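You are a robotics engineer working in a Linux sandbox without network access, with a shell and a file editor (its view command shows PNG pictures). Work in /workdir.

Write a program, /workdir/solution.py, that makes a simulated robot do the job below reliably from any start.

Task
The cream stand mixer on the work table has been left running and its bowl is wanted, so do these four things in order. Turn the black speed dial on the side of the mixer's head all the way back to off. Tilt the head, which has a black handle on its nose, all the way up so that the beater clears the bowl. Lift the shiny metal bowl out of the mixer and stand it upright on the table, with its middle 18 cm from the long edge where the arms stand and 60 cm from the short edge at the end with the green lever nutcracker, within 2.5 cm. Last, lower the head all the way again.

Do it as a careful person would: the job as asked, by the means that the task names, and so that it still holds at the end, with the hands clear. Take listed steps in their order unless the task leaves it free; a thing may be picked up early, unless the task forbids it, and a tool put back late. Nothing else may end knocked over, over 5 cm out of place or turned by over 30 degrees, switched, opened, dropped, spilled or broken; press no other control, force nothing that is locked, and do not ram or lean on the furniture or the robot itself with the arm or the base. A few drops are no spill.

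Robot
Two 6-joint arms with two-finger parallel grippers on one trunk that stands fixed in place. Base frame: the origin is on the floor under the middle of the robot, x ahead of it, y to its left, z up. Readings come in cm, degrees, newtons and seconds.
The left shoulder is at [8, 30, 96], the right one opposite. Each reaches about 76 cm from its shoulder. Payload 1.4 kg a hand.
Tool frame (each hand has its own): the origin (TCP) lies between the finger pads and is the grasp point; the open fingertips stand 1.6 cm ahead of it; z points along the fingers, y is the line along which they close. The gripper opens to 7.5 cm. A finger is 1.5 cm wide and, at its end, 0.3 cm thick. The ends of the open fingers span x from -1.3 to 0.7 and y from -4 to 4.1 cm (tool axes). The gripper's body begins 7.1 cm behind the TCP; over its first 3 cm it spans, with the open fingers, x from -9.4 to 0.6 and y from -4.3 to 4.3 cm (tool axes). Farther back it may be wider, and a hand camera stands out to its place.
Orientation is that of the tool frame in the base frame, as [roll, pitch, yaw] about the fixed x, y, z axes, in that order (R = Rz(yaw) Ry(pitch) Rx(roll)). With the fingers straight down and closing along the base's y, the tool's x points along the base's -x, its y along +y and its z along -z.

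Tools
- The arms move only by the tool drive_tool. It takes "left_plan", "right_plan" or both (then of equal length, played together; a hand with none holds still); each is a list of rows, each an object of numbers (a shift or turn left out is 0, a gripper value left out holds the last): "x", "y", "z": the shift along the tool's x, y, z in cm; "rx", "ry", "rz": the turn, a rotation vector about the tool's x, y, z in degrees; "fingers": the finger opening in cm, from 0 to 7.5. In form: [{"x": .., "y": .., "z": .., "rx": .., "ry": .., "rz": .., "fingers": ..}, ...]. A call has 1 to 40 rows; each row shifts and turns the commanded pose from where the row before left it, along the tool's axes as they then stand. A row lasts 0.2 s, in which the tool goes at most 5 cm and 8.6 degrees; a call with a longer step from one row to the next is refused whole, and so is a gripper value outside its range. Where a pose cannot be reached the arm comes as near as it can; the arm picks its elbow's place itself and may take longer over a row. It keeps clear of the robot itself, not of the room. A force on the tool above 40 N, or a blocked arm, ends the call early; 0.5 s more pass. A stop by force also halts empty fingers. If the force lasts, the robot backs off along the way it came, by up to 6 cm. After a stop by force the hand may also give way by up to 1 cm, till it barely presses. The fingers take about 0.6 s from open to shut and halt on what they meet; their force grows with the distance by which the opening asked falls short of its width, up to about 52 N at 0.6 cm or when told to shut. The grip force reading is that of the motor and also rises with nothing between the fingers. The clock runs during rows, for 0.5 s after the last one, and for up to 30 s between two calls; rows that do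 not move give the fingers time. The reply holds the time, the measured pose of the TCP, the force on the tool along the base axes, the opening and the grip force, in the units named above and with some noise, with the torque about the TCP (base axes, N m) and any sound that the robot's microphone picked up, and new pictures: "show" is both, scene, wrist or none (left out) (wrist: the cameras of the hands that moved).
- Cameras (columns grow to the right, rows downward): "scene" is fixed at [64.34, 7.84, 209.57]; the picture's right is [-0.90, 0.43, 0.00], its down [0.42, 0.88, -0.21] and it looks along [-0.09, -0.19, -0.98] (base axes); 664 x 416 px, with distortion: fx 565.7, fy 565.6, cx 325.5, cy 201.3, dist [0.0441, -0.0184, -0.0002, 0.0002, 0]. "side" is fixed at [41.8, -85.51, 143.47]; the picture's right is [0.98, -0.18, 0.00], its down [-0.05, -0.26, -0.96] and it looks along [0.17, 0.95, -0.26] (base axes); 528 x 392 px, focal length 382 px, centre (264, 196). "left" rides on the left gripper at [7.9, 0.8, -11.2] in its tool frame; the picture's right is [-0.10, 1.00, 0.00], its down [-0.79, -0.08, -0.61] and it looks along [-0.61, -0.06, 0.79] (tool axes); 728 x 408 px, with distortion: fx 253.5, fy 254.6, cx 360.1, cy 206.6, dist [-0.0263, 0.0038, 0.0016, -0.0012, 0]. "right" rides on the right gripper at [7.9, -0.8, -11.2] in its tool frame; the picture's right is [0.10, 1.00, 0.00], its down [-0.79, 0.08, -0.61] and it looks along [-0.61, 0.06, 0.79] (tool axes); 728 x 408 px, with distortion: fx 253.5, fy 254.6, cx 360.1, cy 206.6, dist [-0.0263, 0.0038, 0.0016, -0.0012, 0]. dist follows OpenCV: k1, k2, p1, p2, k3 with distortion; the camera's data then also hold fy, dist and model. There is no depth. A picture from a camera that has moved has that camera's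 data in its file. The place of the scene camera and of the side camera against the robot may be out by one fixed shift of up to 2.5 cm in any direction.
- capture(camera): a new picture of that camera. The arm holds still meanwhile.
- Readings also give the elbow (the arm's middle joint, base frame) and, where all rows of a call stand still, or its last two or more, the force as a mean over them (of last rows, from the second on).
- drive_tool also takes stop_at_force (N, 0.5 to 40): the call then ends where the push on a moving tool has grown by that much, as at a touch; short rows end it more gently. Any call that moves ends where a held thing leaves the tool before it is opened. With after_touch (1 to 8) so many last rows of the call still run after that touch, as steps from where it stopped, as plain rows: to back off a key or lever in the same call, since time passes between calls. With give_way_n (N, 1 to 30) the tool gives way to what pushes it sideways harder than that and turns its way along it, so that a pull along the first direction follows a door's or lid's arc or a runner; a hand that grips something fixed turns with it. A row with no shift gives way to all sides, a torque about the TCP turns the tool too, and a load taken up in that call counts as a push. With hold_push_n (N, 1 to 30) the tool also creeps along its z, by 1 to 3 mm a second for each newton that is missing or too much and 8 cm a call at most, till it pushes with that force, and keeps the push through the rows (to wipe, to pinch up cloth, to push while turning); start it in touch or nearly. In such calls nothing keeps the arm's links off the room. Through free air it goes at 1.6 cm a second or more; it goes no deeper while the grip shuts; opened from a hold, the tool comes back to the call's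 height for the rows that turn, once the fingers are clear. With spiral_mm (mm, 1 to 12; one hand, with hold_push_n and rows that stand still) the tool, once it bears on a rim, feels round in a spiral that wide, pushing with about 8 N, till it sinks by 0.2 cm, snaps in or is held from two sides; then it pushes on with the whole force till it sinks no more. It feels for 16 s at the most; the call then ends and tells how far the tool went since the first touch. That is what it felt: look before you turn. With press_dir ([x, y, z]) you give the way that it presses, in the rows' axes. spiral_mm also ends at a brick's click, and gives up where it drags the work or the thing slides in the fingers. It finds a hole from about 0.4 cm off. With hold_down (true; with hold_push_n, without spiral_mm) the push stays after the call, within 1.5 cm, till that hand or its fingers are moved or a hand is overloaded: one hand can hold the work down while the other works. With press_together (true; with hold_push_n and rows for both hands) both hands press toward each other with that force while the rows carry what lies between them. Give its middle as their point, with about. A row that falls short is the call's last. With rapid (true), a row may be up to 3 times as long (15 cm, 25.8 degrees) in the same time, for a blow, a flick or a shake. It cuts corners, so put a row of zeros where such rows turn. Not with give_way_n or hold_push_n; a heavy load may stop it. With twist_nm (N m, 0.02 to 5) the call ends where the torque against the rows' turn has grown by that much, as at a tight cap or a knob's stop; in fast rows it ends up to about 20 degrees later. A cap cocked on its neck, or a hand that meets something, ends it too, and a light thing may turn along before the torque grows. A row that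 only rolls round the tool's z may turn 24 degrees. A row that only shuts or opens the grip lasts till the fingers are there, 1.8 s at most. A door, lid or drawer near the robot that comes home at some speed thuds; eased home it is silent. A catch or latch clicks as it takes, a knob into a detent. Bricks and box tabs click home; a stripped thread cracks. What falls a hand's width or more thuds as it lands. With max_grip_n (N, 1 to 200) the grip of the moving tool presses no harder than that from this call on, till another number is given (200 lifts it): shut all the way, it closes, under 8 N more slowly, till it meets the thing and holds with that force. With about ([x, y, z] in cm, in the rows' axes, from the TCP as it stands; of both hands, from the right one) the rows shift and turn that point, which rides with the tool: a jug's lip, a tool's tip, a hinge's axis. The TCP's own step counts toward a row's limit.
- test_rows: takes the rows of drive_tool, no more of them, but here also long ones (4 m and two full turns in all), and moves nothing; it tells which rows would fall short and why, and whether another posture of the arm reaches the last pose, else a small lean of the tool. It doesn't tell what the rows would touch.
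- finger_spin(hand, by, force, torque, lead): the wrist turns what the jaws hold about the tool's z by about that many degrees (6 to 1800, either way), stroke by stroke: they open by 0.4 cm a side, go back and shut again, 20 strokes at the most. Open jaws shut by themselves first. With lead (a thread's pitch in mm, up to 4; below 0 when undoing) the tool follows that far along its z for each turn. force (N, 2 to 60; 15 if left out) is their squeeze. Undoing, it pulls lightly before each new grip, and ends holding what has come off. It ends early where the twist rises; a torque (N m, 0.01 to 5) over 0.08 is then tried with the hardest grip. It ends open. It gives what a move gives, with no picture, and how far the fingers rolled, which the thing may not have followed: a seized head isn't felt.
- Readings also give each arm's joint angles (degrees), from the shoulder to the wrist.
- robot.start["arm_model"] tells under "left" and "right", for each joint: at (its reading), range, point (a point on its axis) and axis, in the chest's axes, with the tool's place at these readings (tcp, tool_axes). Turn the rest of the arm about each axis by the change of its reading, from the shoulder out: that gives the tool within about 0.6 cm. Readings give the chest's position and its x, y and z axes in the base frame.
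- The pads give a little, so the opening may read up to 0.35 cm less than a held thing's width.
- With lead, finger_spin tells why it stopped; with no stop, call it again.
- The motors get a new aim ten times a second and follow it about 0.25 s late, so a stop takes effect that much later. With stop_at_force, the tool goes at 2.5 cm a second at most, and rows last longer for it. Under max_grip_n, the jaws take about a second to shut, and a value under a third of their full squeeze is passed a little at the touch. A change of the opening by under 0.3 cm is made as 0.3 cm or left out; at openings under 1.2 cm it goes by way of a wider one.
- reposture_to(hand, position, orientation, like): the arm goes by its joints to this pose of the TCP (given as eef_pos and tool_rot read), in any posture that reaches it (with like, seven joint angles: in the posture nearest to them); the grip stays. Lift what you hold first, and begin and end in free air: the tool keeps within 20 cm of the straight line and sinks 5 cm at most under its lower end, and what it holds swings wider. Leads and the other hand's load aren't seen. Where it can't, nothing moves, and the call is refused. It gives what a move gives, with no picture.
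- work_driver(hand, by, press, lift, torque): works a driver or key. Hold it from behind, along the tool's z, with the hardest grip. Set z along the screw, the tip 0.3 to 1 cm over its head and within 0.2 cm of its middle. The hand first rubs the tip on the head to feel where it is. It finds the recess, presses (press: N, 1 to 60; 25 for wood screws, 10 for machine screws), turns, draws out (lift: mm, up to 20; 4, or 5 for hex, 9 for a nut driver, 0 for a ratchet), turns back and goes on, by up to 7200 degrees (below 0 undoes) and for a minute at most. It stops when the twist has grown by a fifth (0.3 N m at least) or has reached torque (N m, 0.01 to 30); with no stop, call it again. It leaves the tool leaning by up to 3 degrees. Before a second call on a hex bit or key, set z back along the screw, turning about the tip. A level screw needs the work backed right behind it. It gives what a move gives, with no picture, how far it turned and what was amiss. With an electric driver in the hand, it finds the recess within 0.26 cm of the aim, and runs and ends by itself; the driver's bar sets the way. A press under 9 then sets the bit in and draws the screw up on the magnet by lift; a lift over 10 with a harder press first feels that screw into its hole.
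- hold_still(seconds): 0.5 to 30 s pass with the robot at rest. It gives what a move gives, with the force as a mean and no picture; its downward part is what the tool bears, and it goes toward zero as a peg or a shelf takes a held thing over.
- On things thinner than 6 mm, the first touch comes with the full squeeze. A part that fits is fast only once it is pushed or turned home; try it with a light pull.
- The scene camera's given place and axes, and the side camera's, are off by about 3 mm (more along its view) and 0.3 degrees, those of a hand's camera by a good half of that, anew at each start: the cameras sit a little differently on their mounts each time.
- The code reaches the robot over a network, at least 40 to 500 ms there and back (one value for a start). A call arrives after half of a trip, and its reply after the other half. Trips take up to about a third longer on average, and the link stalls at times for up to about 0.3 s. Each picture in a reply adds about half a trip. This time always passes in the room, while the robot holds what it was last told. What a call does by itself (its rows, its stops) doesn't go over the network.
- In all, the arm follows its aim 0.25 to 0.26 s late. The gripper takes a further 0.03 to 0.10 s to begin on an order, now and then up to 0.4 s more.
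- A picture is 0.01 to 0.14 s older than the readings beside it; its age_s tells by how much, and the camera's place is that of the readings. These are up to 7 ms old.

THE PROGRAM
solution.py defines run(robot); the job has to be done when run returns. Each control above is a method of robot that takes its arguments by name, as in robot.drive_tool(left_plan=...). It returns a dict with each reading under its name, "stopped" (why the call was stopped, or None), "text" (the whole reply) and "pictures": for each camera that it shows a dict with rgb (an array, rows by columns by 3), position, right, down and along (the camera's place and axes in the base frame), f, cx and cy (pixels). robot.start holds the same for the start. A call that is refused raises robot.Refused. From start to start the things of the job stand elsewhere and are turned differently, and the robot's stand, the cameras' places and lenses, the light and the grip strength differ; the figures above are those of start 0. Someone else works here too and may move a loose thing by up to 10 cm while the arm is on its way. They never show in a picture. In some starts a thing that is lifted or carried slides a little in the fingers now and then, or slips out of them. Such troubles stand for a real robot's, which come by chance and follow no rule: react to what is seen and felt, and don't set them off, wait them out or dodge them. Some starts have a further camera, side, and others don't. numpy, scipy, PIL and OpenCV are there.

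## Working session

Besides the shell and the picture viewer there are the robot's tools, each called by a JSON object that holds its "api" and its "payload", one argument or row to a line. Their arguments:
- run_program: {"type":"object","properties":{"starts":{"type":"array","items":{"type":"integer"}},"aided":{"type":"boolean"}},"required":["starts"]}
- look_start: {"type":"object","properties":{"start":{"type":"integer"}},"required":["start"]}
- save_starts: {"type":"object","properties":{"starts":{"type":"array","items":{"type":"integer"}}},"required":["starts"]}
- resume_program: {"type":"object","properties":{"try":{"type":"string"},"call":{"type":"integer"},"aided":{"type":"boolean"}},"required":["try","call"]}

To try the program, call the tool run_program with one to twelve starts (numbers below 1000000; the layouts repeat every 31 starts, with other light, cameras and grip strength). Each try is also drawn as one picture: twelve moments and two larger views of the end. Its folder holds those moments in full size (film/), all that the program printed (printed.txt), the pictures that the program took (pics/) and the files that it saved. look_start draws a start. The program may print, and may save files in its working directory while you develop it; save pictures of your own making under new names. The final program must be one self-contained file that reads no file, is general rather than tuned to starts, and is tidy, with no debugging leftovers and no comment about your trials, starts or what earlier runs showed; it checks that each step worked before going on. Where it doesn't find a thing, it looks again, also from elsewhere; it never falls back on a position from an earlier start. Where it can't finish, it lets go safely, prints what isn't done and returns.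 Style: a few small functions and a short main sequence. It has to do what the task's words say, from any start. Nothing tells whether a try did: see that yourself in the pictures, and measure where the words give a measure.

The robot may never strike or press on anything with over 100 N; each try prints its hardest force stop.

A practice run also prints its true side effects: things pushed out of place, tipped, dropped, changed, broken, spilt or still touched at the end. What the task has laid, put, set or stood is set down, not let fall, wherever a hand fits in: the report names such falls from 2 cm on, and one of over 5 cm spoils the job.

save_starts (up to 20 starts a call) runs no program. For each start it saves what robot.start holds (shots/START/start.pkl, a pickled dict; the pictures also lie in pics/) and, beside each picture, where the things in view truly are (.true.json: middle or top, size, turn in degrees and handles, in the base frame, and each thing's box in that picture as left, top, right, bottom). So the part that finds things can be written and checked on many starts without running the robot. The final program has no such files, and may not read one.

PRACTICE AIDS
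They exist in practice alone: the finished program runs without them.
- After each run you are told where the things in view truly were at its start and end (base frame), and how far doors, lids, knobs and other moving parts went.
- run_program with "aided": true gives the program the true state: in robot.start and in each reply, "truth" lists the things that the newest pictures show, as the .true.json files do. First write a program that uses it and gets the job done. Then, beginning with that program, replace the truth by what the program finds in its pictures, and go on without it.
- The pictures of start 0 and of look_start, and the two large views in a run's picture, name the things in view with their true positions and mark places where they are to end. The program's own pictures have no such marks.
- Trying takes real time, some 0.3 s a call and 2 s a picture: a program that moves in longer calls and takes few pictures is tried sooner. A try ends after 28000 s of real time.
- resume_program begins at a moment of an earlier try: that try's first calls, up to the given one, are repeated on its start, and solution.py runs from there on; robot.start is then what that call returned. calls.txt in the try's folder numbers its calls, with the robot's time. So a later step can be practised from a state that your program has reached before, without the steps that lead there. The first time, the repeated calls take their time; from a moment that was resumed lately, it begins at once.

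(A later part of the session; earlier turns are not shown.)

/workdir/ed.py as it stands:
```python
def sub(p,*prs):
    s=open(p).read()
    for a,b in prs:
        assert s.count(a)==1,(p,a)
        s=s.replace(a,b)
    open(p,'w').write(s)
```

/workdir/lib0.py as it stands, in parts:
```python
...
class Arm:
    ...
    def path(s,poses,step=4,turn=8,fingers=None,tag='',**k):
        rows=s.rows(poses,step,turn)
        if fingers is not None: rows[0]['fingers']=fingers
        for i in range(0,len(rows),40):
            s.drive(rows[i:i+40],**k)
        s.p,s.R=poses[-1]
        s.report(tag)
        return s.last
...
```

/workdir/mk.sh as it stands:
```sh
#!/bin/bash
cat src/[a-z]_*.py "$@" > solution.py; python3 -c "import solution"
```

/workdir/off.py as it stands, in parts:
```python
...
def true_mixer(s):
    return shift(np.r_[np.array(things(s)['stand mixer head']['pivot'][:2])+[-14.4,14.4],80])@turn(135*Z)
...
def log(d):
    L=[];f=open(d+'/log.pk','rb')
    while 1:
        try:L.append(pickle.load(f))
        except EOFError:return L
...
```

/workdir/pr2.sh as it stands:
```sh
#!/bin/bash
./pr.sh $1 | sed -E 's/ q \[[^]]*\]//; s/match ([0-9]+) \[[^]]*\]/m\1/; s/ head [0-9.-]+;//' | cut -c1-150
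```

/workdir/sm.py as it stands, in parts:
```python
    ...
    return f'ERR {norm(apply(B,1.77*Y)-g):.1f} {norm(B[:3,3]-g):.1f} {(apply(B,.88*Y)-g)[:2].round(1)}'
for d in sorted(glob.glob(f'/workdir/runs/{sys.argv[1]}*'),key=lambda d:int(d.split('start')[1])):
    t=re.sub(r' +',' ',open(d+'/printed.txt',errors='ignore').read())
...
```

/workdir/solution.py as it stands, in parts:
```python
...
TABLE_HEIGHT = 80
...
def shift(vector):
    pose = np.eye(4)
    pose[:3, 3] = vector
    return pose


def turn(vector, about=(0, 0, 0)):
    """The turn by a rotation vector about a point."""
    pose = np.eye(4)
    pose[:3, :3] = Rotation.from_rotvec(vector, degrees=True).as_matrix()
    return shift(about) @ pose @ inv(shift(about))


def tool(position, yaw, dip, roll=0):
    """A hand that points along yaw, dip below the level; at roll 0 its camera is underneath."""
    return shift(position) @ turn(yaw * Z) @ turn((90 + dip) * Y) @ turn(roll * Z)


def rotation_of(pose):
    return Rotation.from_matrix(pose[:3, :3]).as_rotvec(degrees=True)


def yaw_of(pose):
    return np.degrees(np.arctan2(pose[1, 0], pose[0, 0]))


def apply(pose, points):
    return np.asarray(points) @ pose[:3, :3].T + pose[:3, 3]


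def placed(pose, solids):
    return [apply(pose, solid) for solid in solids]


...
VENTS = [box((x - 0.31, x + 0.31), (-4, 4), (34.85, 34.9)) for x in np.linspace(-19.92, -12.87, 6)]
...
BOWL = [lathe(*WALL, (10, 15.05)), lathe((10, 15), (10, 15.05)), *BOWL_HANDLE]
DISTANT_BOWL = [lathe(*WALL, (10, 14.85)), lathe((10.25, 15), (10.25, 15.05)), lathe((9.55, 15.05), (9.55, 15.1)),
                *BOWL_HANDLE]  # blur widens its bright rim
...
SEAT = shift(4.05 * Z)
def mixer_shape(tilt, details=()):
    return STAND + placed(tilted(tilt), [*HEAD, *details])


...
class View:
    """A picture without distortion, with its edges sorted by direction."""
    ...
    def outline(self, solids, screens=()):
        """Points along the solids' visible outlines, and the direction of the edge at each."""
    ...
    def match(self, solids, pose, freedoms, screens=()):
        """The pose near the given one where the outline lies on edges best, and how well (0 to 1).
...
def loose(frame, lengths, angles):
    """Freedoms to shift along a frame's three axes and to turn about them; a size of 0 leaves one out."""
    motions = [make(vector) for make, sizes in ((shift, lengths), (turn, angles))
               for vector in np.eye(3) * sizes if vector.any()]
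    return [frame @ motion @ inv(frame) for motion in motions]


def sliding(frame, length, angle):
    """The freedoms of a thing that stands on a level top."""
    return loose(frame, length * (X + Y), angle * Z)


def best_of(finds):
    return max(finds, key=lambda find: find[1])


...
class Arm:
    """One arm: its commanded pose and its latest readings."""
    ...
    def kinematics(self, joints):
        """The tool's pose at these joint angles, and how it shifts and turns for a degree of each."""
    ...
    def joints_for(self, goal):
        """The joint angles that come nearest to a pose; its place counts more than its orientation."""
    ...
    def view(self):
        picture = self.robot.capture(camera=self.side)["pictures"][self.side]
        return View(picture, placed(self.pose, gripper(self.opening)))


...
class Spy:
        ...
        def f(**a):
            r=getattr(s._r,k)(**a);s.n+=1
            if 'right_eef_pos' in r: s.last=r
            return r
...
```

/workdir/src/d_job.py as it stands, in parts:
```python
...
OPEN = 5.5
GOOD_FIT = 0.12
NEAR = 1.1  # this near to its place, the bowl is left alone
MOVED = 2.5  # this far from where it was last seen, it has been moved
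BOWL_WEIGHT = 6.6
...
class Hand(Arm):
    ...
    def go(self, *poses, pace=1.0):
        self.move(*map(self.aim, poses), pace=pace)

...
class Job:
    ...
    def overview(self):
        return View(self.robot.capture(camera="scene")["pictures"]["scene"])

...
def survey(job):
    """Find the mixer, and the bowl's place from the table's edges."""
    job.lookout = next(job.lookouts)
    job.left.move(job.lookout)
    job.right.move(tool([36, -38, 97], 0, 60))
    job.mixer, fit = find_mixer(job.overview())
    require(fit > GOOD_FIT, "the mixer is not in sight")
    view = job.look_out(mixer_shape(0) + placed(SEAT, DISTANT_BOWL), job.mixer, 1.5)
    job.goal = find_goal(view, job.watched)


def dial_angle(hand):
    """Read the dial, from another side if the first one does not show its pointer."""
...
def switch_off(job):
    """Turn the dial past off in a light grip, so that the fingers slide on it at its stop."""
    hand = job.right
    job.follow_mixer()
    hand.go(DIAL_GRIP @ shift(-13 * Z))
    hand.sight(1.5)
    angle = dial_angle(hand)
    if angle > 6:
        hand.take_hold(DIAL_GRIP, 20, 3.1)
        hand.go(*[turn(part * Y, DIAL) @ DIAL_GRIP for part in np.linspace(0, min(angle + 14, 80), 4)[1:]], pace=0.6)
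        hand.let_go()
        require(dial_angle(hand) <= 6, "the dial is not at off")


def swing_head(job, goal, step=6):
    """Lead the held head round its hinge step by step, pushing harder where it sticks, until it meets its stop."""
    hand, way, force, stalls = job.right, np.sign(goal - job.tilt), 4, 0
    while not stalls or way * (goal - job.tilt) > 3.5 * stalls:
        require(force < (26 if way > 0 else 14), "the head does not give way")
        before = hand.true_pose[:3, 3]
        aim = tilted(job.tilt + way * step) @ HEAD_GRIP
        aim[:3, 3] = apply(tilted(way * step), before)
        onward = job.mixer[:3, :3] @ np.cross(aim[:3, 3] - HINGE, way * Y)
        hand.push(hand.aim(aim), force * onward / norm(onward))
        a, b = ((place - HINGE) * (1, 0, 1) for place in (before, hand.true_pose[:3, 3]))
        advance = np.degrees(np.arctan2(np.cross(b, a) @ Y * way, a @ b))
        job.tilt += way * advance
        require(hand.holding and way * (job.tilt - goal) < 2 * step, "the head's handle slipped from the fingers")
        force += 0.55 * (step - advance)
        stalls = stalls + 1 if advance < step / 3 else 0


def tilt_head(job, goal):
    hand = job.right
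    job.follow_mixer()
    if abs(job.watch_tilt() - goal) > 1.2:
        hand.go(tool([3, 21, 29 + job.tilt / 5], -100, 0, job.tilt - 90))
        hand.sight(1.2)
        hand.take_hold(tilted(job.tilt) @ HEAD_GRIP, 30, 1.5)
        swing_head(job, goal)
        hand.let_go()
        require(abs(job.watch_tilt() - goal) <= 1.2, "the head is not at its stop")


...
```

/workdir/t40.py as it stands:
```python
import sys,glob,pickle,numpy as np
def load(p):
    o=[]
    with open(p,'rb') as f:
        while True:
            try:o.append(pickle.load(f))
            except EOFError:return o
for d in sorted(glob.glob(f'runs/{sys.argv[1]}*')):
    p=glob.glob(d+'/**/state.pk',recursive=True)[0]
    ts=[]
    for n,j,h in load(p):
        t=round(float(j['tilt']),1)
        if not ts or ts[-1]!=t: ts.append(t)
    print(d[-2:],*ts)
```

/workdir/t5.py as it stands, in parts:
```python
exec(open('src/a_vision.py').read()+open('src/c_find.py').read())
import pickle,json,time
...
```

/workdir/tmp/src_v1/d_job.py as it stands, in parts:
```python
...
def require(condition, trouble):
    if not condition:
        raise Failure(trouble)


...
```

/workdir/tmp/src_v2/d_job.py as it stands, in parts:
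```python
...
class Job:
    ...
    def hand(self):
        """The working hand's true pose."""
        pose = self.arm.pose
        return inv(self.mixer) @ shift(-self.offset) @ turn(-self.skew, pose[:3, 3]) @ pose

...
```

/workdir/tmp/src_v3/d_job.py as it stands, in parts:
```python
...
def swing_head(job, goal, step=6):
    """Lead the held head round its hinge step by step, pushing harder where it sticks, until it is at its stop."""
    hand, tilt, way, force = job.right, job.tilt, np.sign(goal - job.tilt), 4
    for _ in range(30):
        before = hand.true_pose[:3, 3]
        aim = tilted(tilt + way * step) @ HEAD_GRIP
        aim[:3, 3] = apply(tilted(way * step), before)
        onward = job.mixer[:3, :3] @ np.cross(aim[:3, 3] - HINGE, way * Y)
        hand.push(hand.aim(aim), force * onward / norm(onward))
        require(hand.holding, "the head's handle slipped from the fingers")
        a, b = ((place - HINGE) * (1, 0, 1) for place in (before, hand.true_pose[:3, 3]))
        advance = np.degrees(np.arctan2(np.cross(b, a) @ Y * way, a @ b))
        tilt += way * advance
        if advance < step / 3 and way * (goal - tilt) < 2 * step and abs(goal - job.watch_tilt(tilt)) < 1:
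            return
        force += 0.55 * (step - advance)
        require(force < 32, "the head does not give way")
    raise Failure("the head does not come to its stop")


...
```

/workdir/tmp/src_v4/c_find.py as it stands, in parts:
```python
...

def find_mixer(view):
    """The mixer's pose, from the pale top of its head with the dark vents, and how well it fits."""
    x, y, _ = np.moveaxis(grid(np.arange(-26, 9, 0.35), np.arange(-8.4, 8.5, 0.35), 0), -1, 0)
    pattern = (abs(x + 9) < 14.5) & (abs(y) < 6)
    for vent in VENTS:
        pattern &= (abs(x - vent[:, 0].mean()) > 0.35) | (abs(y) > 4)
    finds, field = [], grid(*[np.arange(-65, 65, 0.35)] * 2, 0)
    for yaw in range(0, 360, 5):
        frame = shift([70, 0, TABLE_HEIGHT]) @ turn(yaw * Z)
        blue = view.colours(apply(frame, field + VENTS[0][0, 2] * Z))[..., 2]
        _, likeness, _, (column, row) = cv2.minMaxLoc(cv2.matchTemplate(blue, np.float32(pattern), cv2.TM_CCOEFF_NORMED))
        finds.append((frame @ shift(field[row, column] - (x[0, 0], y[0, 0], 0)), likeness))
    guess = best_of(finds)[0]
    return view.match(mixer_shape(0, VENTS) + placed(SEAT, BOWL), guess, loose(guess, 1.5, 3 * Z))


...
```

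```bash
cd /workdir && export OMP_NUM_THREADS=1 OPENBLAS_NUM_THREADS=1; cat > /tmp/e.py <<'EOF'
import sys; sys.path.insert(0,'/workdir')
from ed import sub
sub('src/d_job.py',
("    while not stalls or way * (goal - job.tilt) > 3.5 * stalls:","    while way * (goal - job.tilt) > (3.5 * stalls if stalls else -step):"),
("require(hand.holding and way * (job.tilt - goal) < 2 * step, ","require(hand.holding, "))
EOF
python3 /tmp/e.py; grep -ah READ_DIAL runs/02[3-9]*/printed.txt | awk '{print $2}' | sort -n | uniq -c | tr -s ' \n' ' '; echo; grep -ah READ_DIAL runs/02[3-9]*/printed.txt | awk '{printf "%.2f\n", $3}' | sort -n | head -8 | tr '\n' ' '; echo; ./pr2.sh 029_start64 | sed -n 1,48p
```

```text
 9 -1 16 0 12 1 5 2 2 3 3 4 1 5 2 52 2 53 2 54 7 55 10 56 14 57 10 58 1 59 
0.70 0.71 0.71 0.72 0.72 0.75 0.75 0.75 
start dial 60.0
 [1] l 2 at [31. 44. 111.8] err [-0. 0. -0.2] [0 0 0] F [-2 -2 -6] w 7.51 
 [2] r 4 at [36.2 -38.1 96.9] err [0.2 -0.1 -0.1] [0 0 0] F [2 0 0] w 7.51 
 [3] pic scene dial 60.0
 m22 d [-0.6 0.3 0.7] [0. 0. 0.4] fit 0.313
 [4] l 9 at [31. 44. 111.8] err [-0. 0. -0.1] [0 0 0] F [-2 -1 -2] w 0.0 
 [5] l 10 at [31. 44. 111.8] err [-0. 0. -0.1] [0 0 0] F [-1 -1 -2] w 0.0 
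 [6] pic left dial 60.0
 m17 d [0.4 0.4 -0.9] [0.5 0.4 0.2] fit 0.24
 m17 d [0.4 0.3 -0.9] [0.5 0.5 0.2] fit 0.249
 m17 d [0.4 0.4 -0.9] [0.5 0.4 0.2] fit 0.245
FIND_GOAL [23.92 -25.01 0.]
Done: find the mixer and the bowl's place
 [7] pic scene dial 60.0
 m15 d [0. 0. 0.] [0. 0. -0.1] fit 0.342
 m15 d [0. 0. 0.] [0. 0. -0.1] fit 0.341
 [8] r 20 at [60.9 -39.8 109.2] err [-0.2 0.2 -0.1] [0 1 0] F [-8 4 -1] w 7.51 
 [9] pic right dial 60.0
 m16 d [0.4 -0.6 -2.2] [-0.8 1.6 0.2] fit 0.29
 [10] r 23 at [65.6 -36.6 107.9] err [-0.3 -0.1 0.1] [0 0 0] F [-5 2 0] w 7.51 
 [11] pic right dial 60.0
 m16 d [-0.2 0.2 -0.2] [0.2 0.2 -0.4] fit 0.286
READ_DIAL 55 0.865
 [12] r 26 at [63.5 -38.5 107.] err [-0. 0.2 -0.3] [0 0 0] F [-4 2 -1] w 7.51 
 [13] r 27 at [63.5 -38.5 107.] err [-0. 0.1 -0.2] [0 0 0] F [-4 3 -2] w 5.51 
 [14] pic right dial 60.0
 m16 d [0.1 -0.3 0.1] [-0.2 -0.2 0.1] fit 0.233
 [15] r 30 at [67.7 -34.7 107.5] err [-0.3 -0.1 0.3] [0 -1 0] F [-8 2 -2] w 5.51 
 [16] pic right dial 60.0
 m16 d [0. 0.1 -0.2] [-0.2 -0.2 0.6] fit 0.265
 [17] r 33 at [70. -32.4 107.4] err [-0.3 -0.2 0.4] [0 -1 0] F [-8 1 -1] w 5.51 
 [18] pic right dial 60.0
 m16 d [-0.2 -0.2 -0.] [-0.1 0. 0.5] fit 0.288
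 [19] r 35 at [71.4 -31. 107.5] err [-0.2 -0.1 0.5] [0 0 0] F [-13 3 -3] w 5.51 
 [20] r 38 at [71.4 -30.9 107.4] err [-0.2 -0. 0.4] [0 0 0] F [3 -2 1] w 3.17 
TAKE_HOLD right [-0.07 0.02 -0.04] [-0. -0. 0.] 3.17 16.6
 [21] r 42 at [71.4 -31. 107.4] err [-0.1 0. -0.3] [1 2 0] F [0 1 0] w 3.17 heard: click
 [22] r 42 at [71.4 -31. 107.3] err [-0. 0. -0.] [0 0 0] F [1 0 -1] w 3.17 
 [23] r 44 at [71.4 -31. 107.3] err [0. 0. -0.] [0 0 0] F [-2 2 -1] w 5.45 
 [24] r 45 at [64.8 -38.4 106.9] err [0.2 -0.1 -0.9] [1 1 0] F [7 -2 0] w 5.45 
 [25] r 47 at [65.8 -36.7 107.] err [-0. -0.3 -0.7] [0 0 0] F [-2 -1 -4] w 5.45 
 [26] pic right head -0.0
 m16 d [-0.1 0.6 0.1] [0.5 0.1 -0.3] fit 0.282
READ_DIAL 4 0.712
Done: turn the dial to off
 [27] pic scene head -0.0
 m15 d [0. 0. 0.] [0. 0. -0.] fit 0.343
 m15 d [0. 0. 0.] [0. 0. 0.] fit 0.344
```

```bash
cd /workdir && export OMP_NUM_THREADS=1 OPENBLAS_NUM_THREADS=1; ./mk.sh; cat > t41.py <<'EOF'
import pickle,types
from solution import *
np.set_printoptions(precision=1,suppress=True,linewidth=200)
st=pickle.load(open('shots/0/start.pkl','rb'))
r=types.SimpleNamespace(start=st)
a=Arm(r,'right');print(a.model['range'])
for p,yaw,dip in [([40,-20,122],20,75),([40,-20,126],20,70),([42,-22,130],20,60),([42,-22,134],20,55),([42,-22,138],20,45),([36,-24,130],20,65),([46,-20,128],20,60)]:
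    g=tool(p,yaw,dip);q=a.joints_for(g);P=a.kinematics(q)[0];m=inv(g)@P
    print(p,dip,q,norm(m[:3,3]).round(1),norm(rotation_of(m)).round(1),'cam',apply(P,[7.9,-.8,-11.2]))
EOF
python3 t41.py
```

```text
[[-148.0, 173.0], [-88.0, 118.0], [0.0, 0.0], [2.0, 175.0], [-88.0, 88.0], [2.0, 178.0], [-118.0, 118.0]]
[40, -20, 122] 75 [16.4  9.4  0.  43.8 84.5 89.1 -3.2] 1.2 27.3 cam [ 27.4 -25.2 123.8]
[40, -20, 126] 70 [16.2  9.5  0.  36.  84.5 88.6 -3.1] 1.4 30.0 cam [ 27.1 -25.3 125.8]
[42, -22, 130] 60 [11.1 13.9  0.  23.  84.5 85.1 -5.8] 1.5 28.8 cam [ 28.9 -27.1 127.7]
[42, -22, 134] 55 [10.4 11.2  0.  23.  78.4 83.7 -5. ] 1.8 32.6 cam [ 29.1 -27.1 129.3]
[42, -22, 138] 45 [ 9.1  9.1  0.  23.  70.9 81.4 -3.5] 1.7 32.2 cam [ 29.8 -26.9 131.2]
[36, -24, 130] 65 [10.   0.5  0.  38.  84.5 85.5 -7.1] 1.5 32.2 cam [ 23.2 -28.9 128.1]
[46, -20, 128] 60 [13.  19.2  0.  23.  80.2 86.2 -4.7] 1.6 27.8 cam [ 32.7 -25.3 125.9]
```

```bash
cd /workdir && export OMP_NUM_THREADS=1 OPENBLAS_NUM_THREADS=1; cat > t42.py <<'EOF'
import sys,glob,time
from solution import *
from t40 import load
from t30 import true_mixer
np.set_printoptions(precision=1,suppress=True,linewidth=200)
def search(view):
    shape=mixer_shape(0)+placed(SEAT,DISTANT_BOWL)
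    guesses=[shift([65,y,TABLE_HEIGHT])@turn(yaw*Z) for y in (-20,0,20) for yaw in range(0,360,30)]
    return [view.match(shape,g,sliding(g,8,15)+loose(view.pose,0,2)) for g in guesses]
for s in sys.argv[2:]:
    p=glob.glob(f'runs/029_start{s}/**/log.pk',recursive=True)[0]
    n,c,r,last=[e for e in load(p) if e[1]=='left' and e[0]>0][0]
    v=View(r['pictures']['left']);t=time.time()
    F=sorted(search(v),key=lambda f:-f[1]);T=true_mixer(int(s))
    print(s,round(time.time()-t),*[f'{(f[0]-T)[:3,3]} {yaw_of(f[0]):.0f} {f[1]:.2f};' for f in F[:4]],flush=True)
EOF
sed -i 's/^for d in sorted(glob.glob(f.runs\/{sys.argv\[1\]}\*.)):/for d in sorted(glob.glob(f"runs\/{sys.argv[1]}*")) if __name__=="__main__" else []:/' t40.py
(python3 t42.py x 40 98 64 & python3 t42.py x 68 48 61; wait)
```

```text
68 40 [ 1.7 -0.1  0.6] 136 0.26; [ 1.8 -0.1  0.6] 136 0.26; [ 1.8 -0.1  0.5] 136 0.25; [ 1.8 -0.1  0.6] 136 0.25;
40 40 [-0.3  0.1 -2.1] 135 0.21; [-0.2 -0.  -2. ] 135 0.21; [-0.3  0.1 -2. ] 135 0.21; [-0.3  0.1 -2. ] 135 0.21;
98 39 [ 1.6  2.8 -0.4] 136 0.26; [ 1.5  2.8 -0.4] 136 0.25; [ 1.7  2.6 -0.3] 136 0.25; [ 1.5  2.7 -0.4] 137 0.25;
48 42 [-1.4 -2.2 -0.3] 134 0.23; [-1.4 -2.1 -0.2] 134 0.23; [-1.4 -2.1 -0.2] 134 0.23; [-1.4 -2.1 -0.1] 134 0.23;
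64 40 [ 1.1  0.8 -0.9] 136 0.25; [ 1.1  0.8 -0.9] 136 0.25; [ 1.   0.9 -0.9] 136 0.25; [ 1.   0.9 -0.9] 136 0.25;
61 42 [ 0.3  0.5 -0.3] 135 0.26; [ 0.3  0.5 -0.3] 136 0.25; [ 0.3  0.6 -0.3] 136 0.25; [ 0.3  0.5 -0.4] 136 0.25;
```

```bash
cd /workdir && export OMP_NUM_THREADS=1 OPENBLAS_NUM_THREADS=1; for d in runs/02[6-9]*; do grep -a -m1 "match 2[23]" $d/printed.txt | awk '{print $NF}'; done | sort -n | head -6 | tr '\n' ' '; echo
cat > /tmp/e.py <<'EOF'
import sys; sys.path.insert(0,'/workdir')
from ed import sub
sub('src/c_find.py',
('''def find_mixer(view):
    """The mixer's pose, from the pale top of its head with the dark vents, and how well it fits."""
''','''def guess_from_above(view):
    """The mixer's rough pose, from the pale top of its head with the dark vents."""
'''),
('''    guess = best_of(finds)[0]
    return view.match(mixer_shape(0, VENTS) + placed(SEAT, BOWL), guess, loose(guess, 1.5, 3 * Z))
''','''    return best_of(finds)[0]


def guess_from_side(view):
    """The mixer's rough pose, from its outline."""
    shape = mixer_shape(0) + placed(SEAT, DISTANT_BOWL)
    poses = [shift([65, y, TABLE_HEIGHT]) @ turn(yaw * Z) for y in (-20, 0, 20) for yaw in range(0, 360, 30)]
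    seen, _ = best_of(view.match(shape, pose, sliding(pose, 8, 15) + loose(view.pose, 0, 2)) for pose in poses)
    return shift([*seen[:2, 3], TABLE_HEIGHT]) @ turn(yaw_of(seen) * Z)


def find_mixer(view, guess, doubt):
    """The mixer's pose in the view from above, and how well it fits."""
    return view.match(mixer_shape(0, VENTS) + placed(SEAT, BOWL), guess, loose(guess, (doubt, doubt, 1.5), 3 * Z))
'''))
sub('src/d_job.py',
('''    job.mixer, fit = find_mixer(job.overview())
''','''    overview = job.overview()
    job.mixer, fit = find_mixer(overview, guess_from_above(overview), 1.5)
    if fit < 1.5 * GOOD_FIT:
        job.mixer, fit = find_mixer(overview, guess_from_side(job.left.view()), 3)
'''),
("    if angle > 6:","    if angle > DIAL_OFF:"),
("dial_angle(hand) <= 6","dial_angle(hand) <= DIAL_OFF"),
("> 1.2:\n        hand.go(tool([3, 21","> AT_STOP:\n        hand.go(tool([3, 21"),
("goal) <= 1.2, \"the head","goal) <= AT_STOP, \"the head"),
("GOOD_FIT = 0.12\n","GOOD_FIT = 0.12\nDIAL_OFF, AT_STOP = 7, 1.2  # how closely the dial and the head's tilt can be read\n"))
EOF
python3 /tmp/e.py; ./mk.sh
cat > t42.py <<'EOF'
import sys,glob,time
from solution import *
from t40 import load
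from t30 import true_mixer
np.set_printoptions(precision=1,suppress=True,linewidth=200)
for s in sys.argv[2:]:
    p=glob.glob(f'runs/029_start{s}/**/log.pk',recursive=True)[0]
    L=load(p);g=lambda c:View([e for e in L if e[1]==c and e[0]>0][0][2]['pictures'][c])
    o=g('scene');A=find_mixer(o,guess_from_above(o),1.5);G=guess_from_side(g('left'));B=find_mixer(o,G,3)
    print(s,(G-A[0])[:3,3],(B[0]-A[0])[:3,3],round(A[1],2),round(B[1],2),flush=True)
EOF
(python3 t42.py x 40 98 64 42 60 63 & python3 t42.py x 68 48 61 65 66 69; wait)
```

```text
0.284 0.286 0.291 0.293 0.294 0.296 
68 [ 1.6  0.2 -1.2] [0. 0. 0.] 0.33 0.32
40 [-0.2  0.5 -1.3] [-0. -0. -0.] 0.32 0.32
48 [-1.1 -2.2 -0.7] [0. 0. 0.] 0.32 0.33
98 [ 1.4  2.  -0.9] [-0. -0. -0.] 0.36 0.36
61 [-0.1  0.8 -0.5] [ 0.  0. -0.] 0.34 0.34
64 [ 0.4  0.3 -0.7] [-0.  0.  0.] 0.31 0.31
65 [-1.2  1.5 -1. ] [-0. -0. -0.] 0.31 0.31
42 [-0.3  0.6 -0.7] [ 0.  0. -0.] 0.3 0.3
66 [ 1.8  1.  -1.1] [-0. -0.  0.] 0.31 0.31
60 [ 3.4  1.8 -0.5] [ 0.  0. -0.] 0.33 0.33
69 [ 2.9  1.8 -1. ] [ 0.1 -0.  -0.1] 0.33 0.33
63 [-0.2  1.8 -1.5] [-0. -0.  0.] 0.35 0.35
```

```bash
cd /workdir && ./mk.sh && python3 - <<'EOF'
import ast,re
s=open('solution.py').read();t=ast.parse(s)
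names=[n.name for n in ast.walk(t) if isinstance(n,(ast.FunctionDef,ast.ClassDef))]+[x.id for n in t.body if isinstance(n,ast.Assign) for tg in n.targets for x in ast.walk(tg) if isinstance(x,ast.Name)]
print([n for n in names if len(re.findall(r'\b'+n+r'\b',s))<2], len(s.splitlines()), max(map(len,s.splitlines())), re.findall(r'truth|open\(|pickle',s))
EOF
cp solution.py tmp/final_v1.py; python3 -c "print([(n,n%31) for n in [1000,1033,1066,1099,1132,1165,1198,1231,1264,1297,1330,1363]])"
```

```text
[] 786 124 []
[(1000, 8), (1033, 10), (1066, 12), (1099, 14), (1132, 16), (1165, 18), (1198, 20), (1231, 22), (1264, 24), (1297, 26), (1330, 28), (1363, 30)]
```

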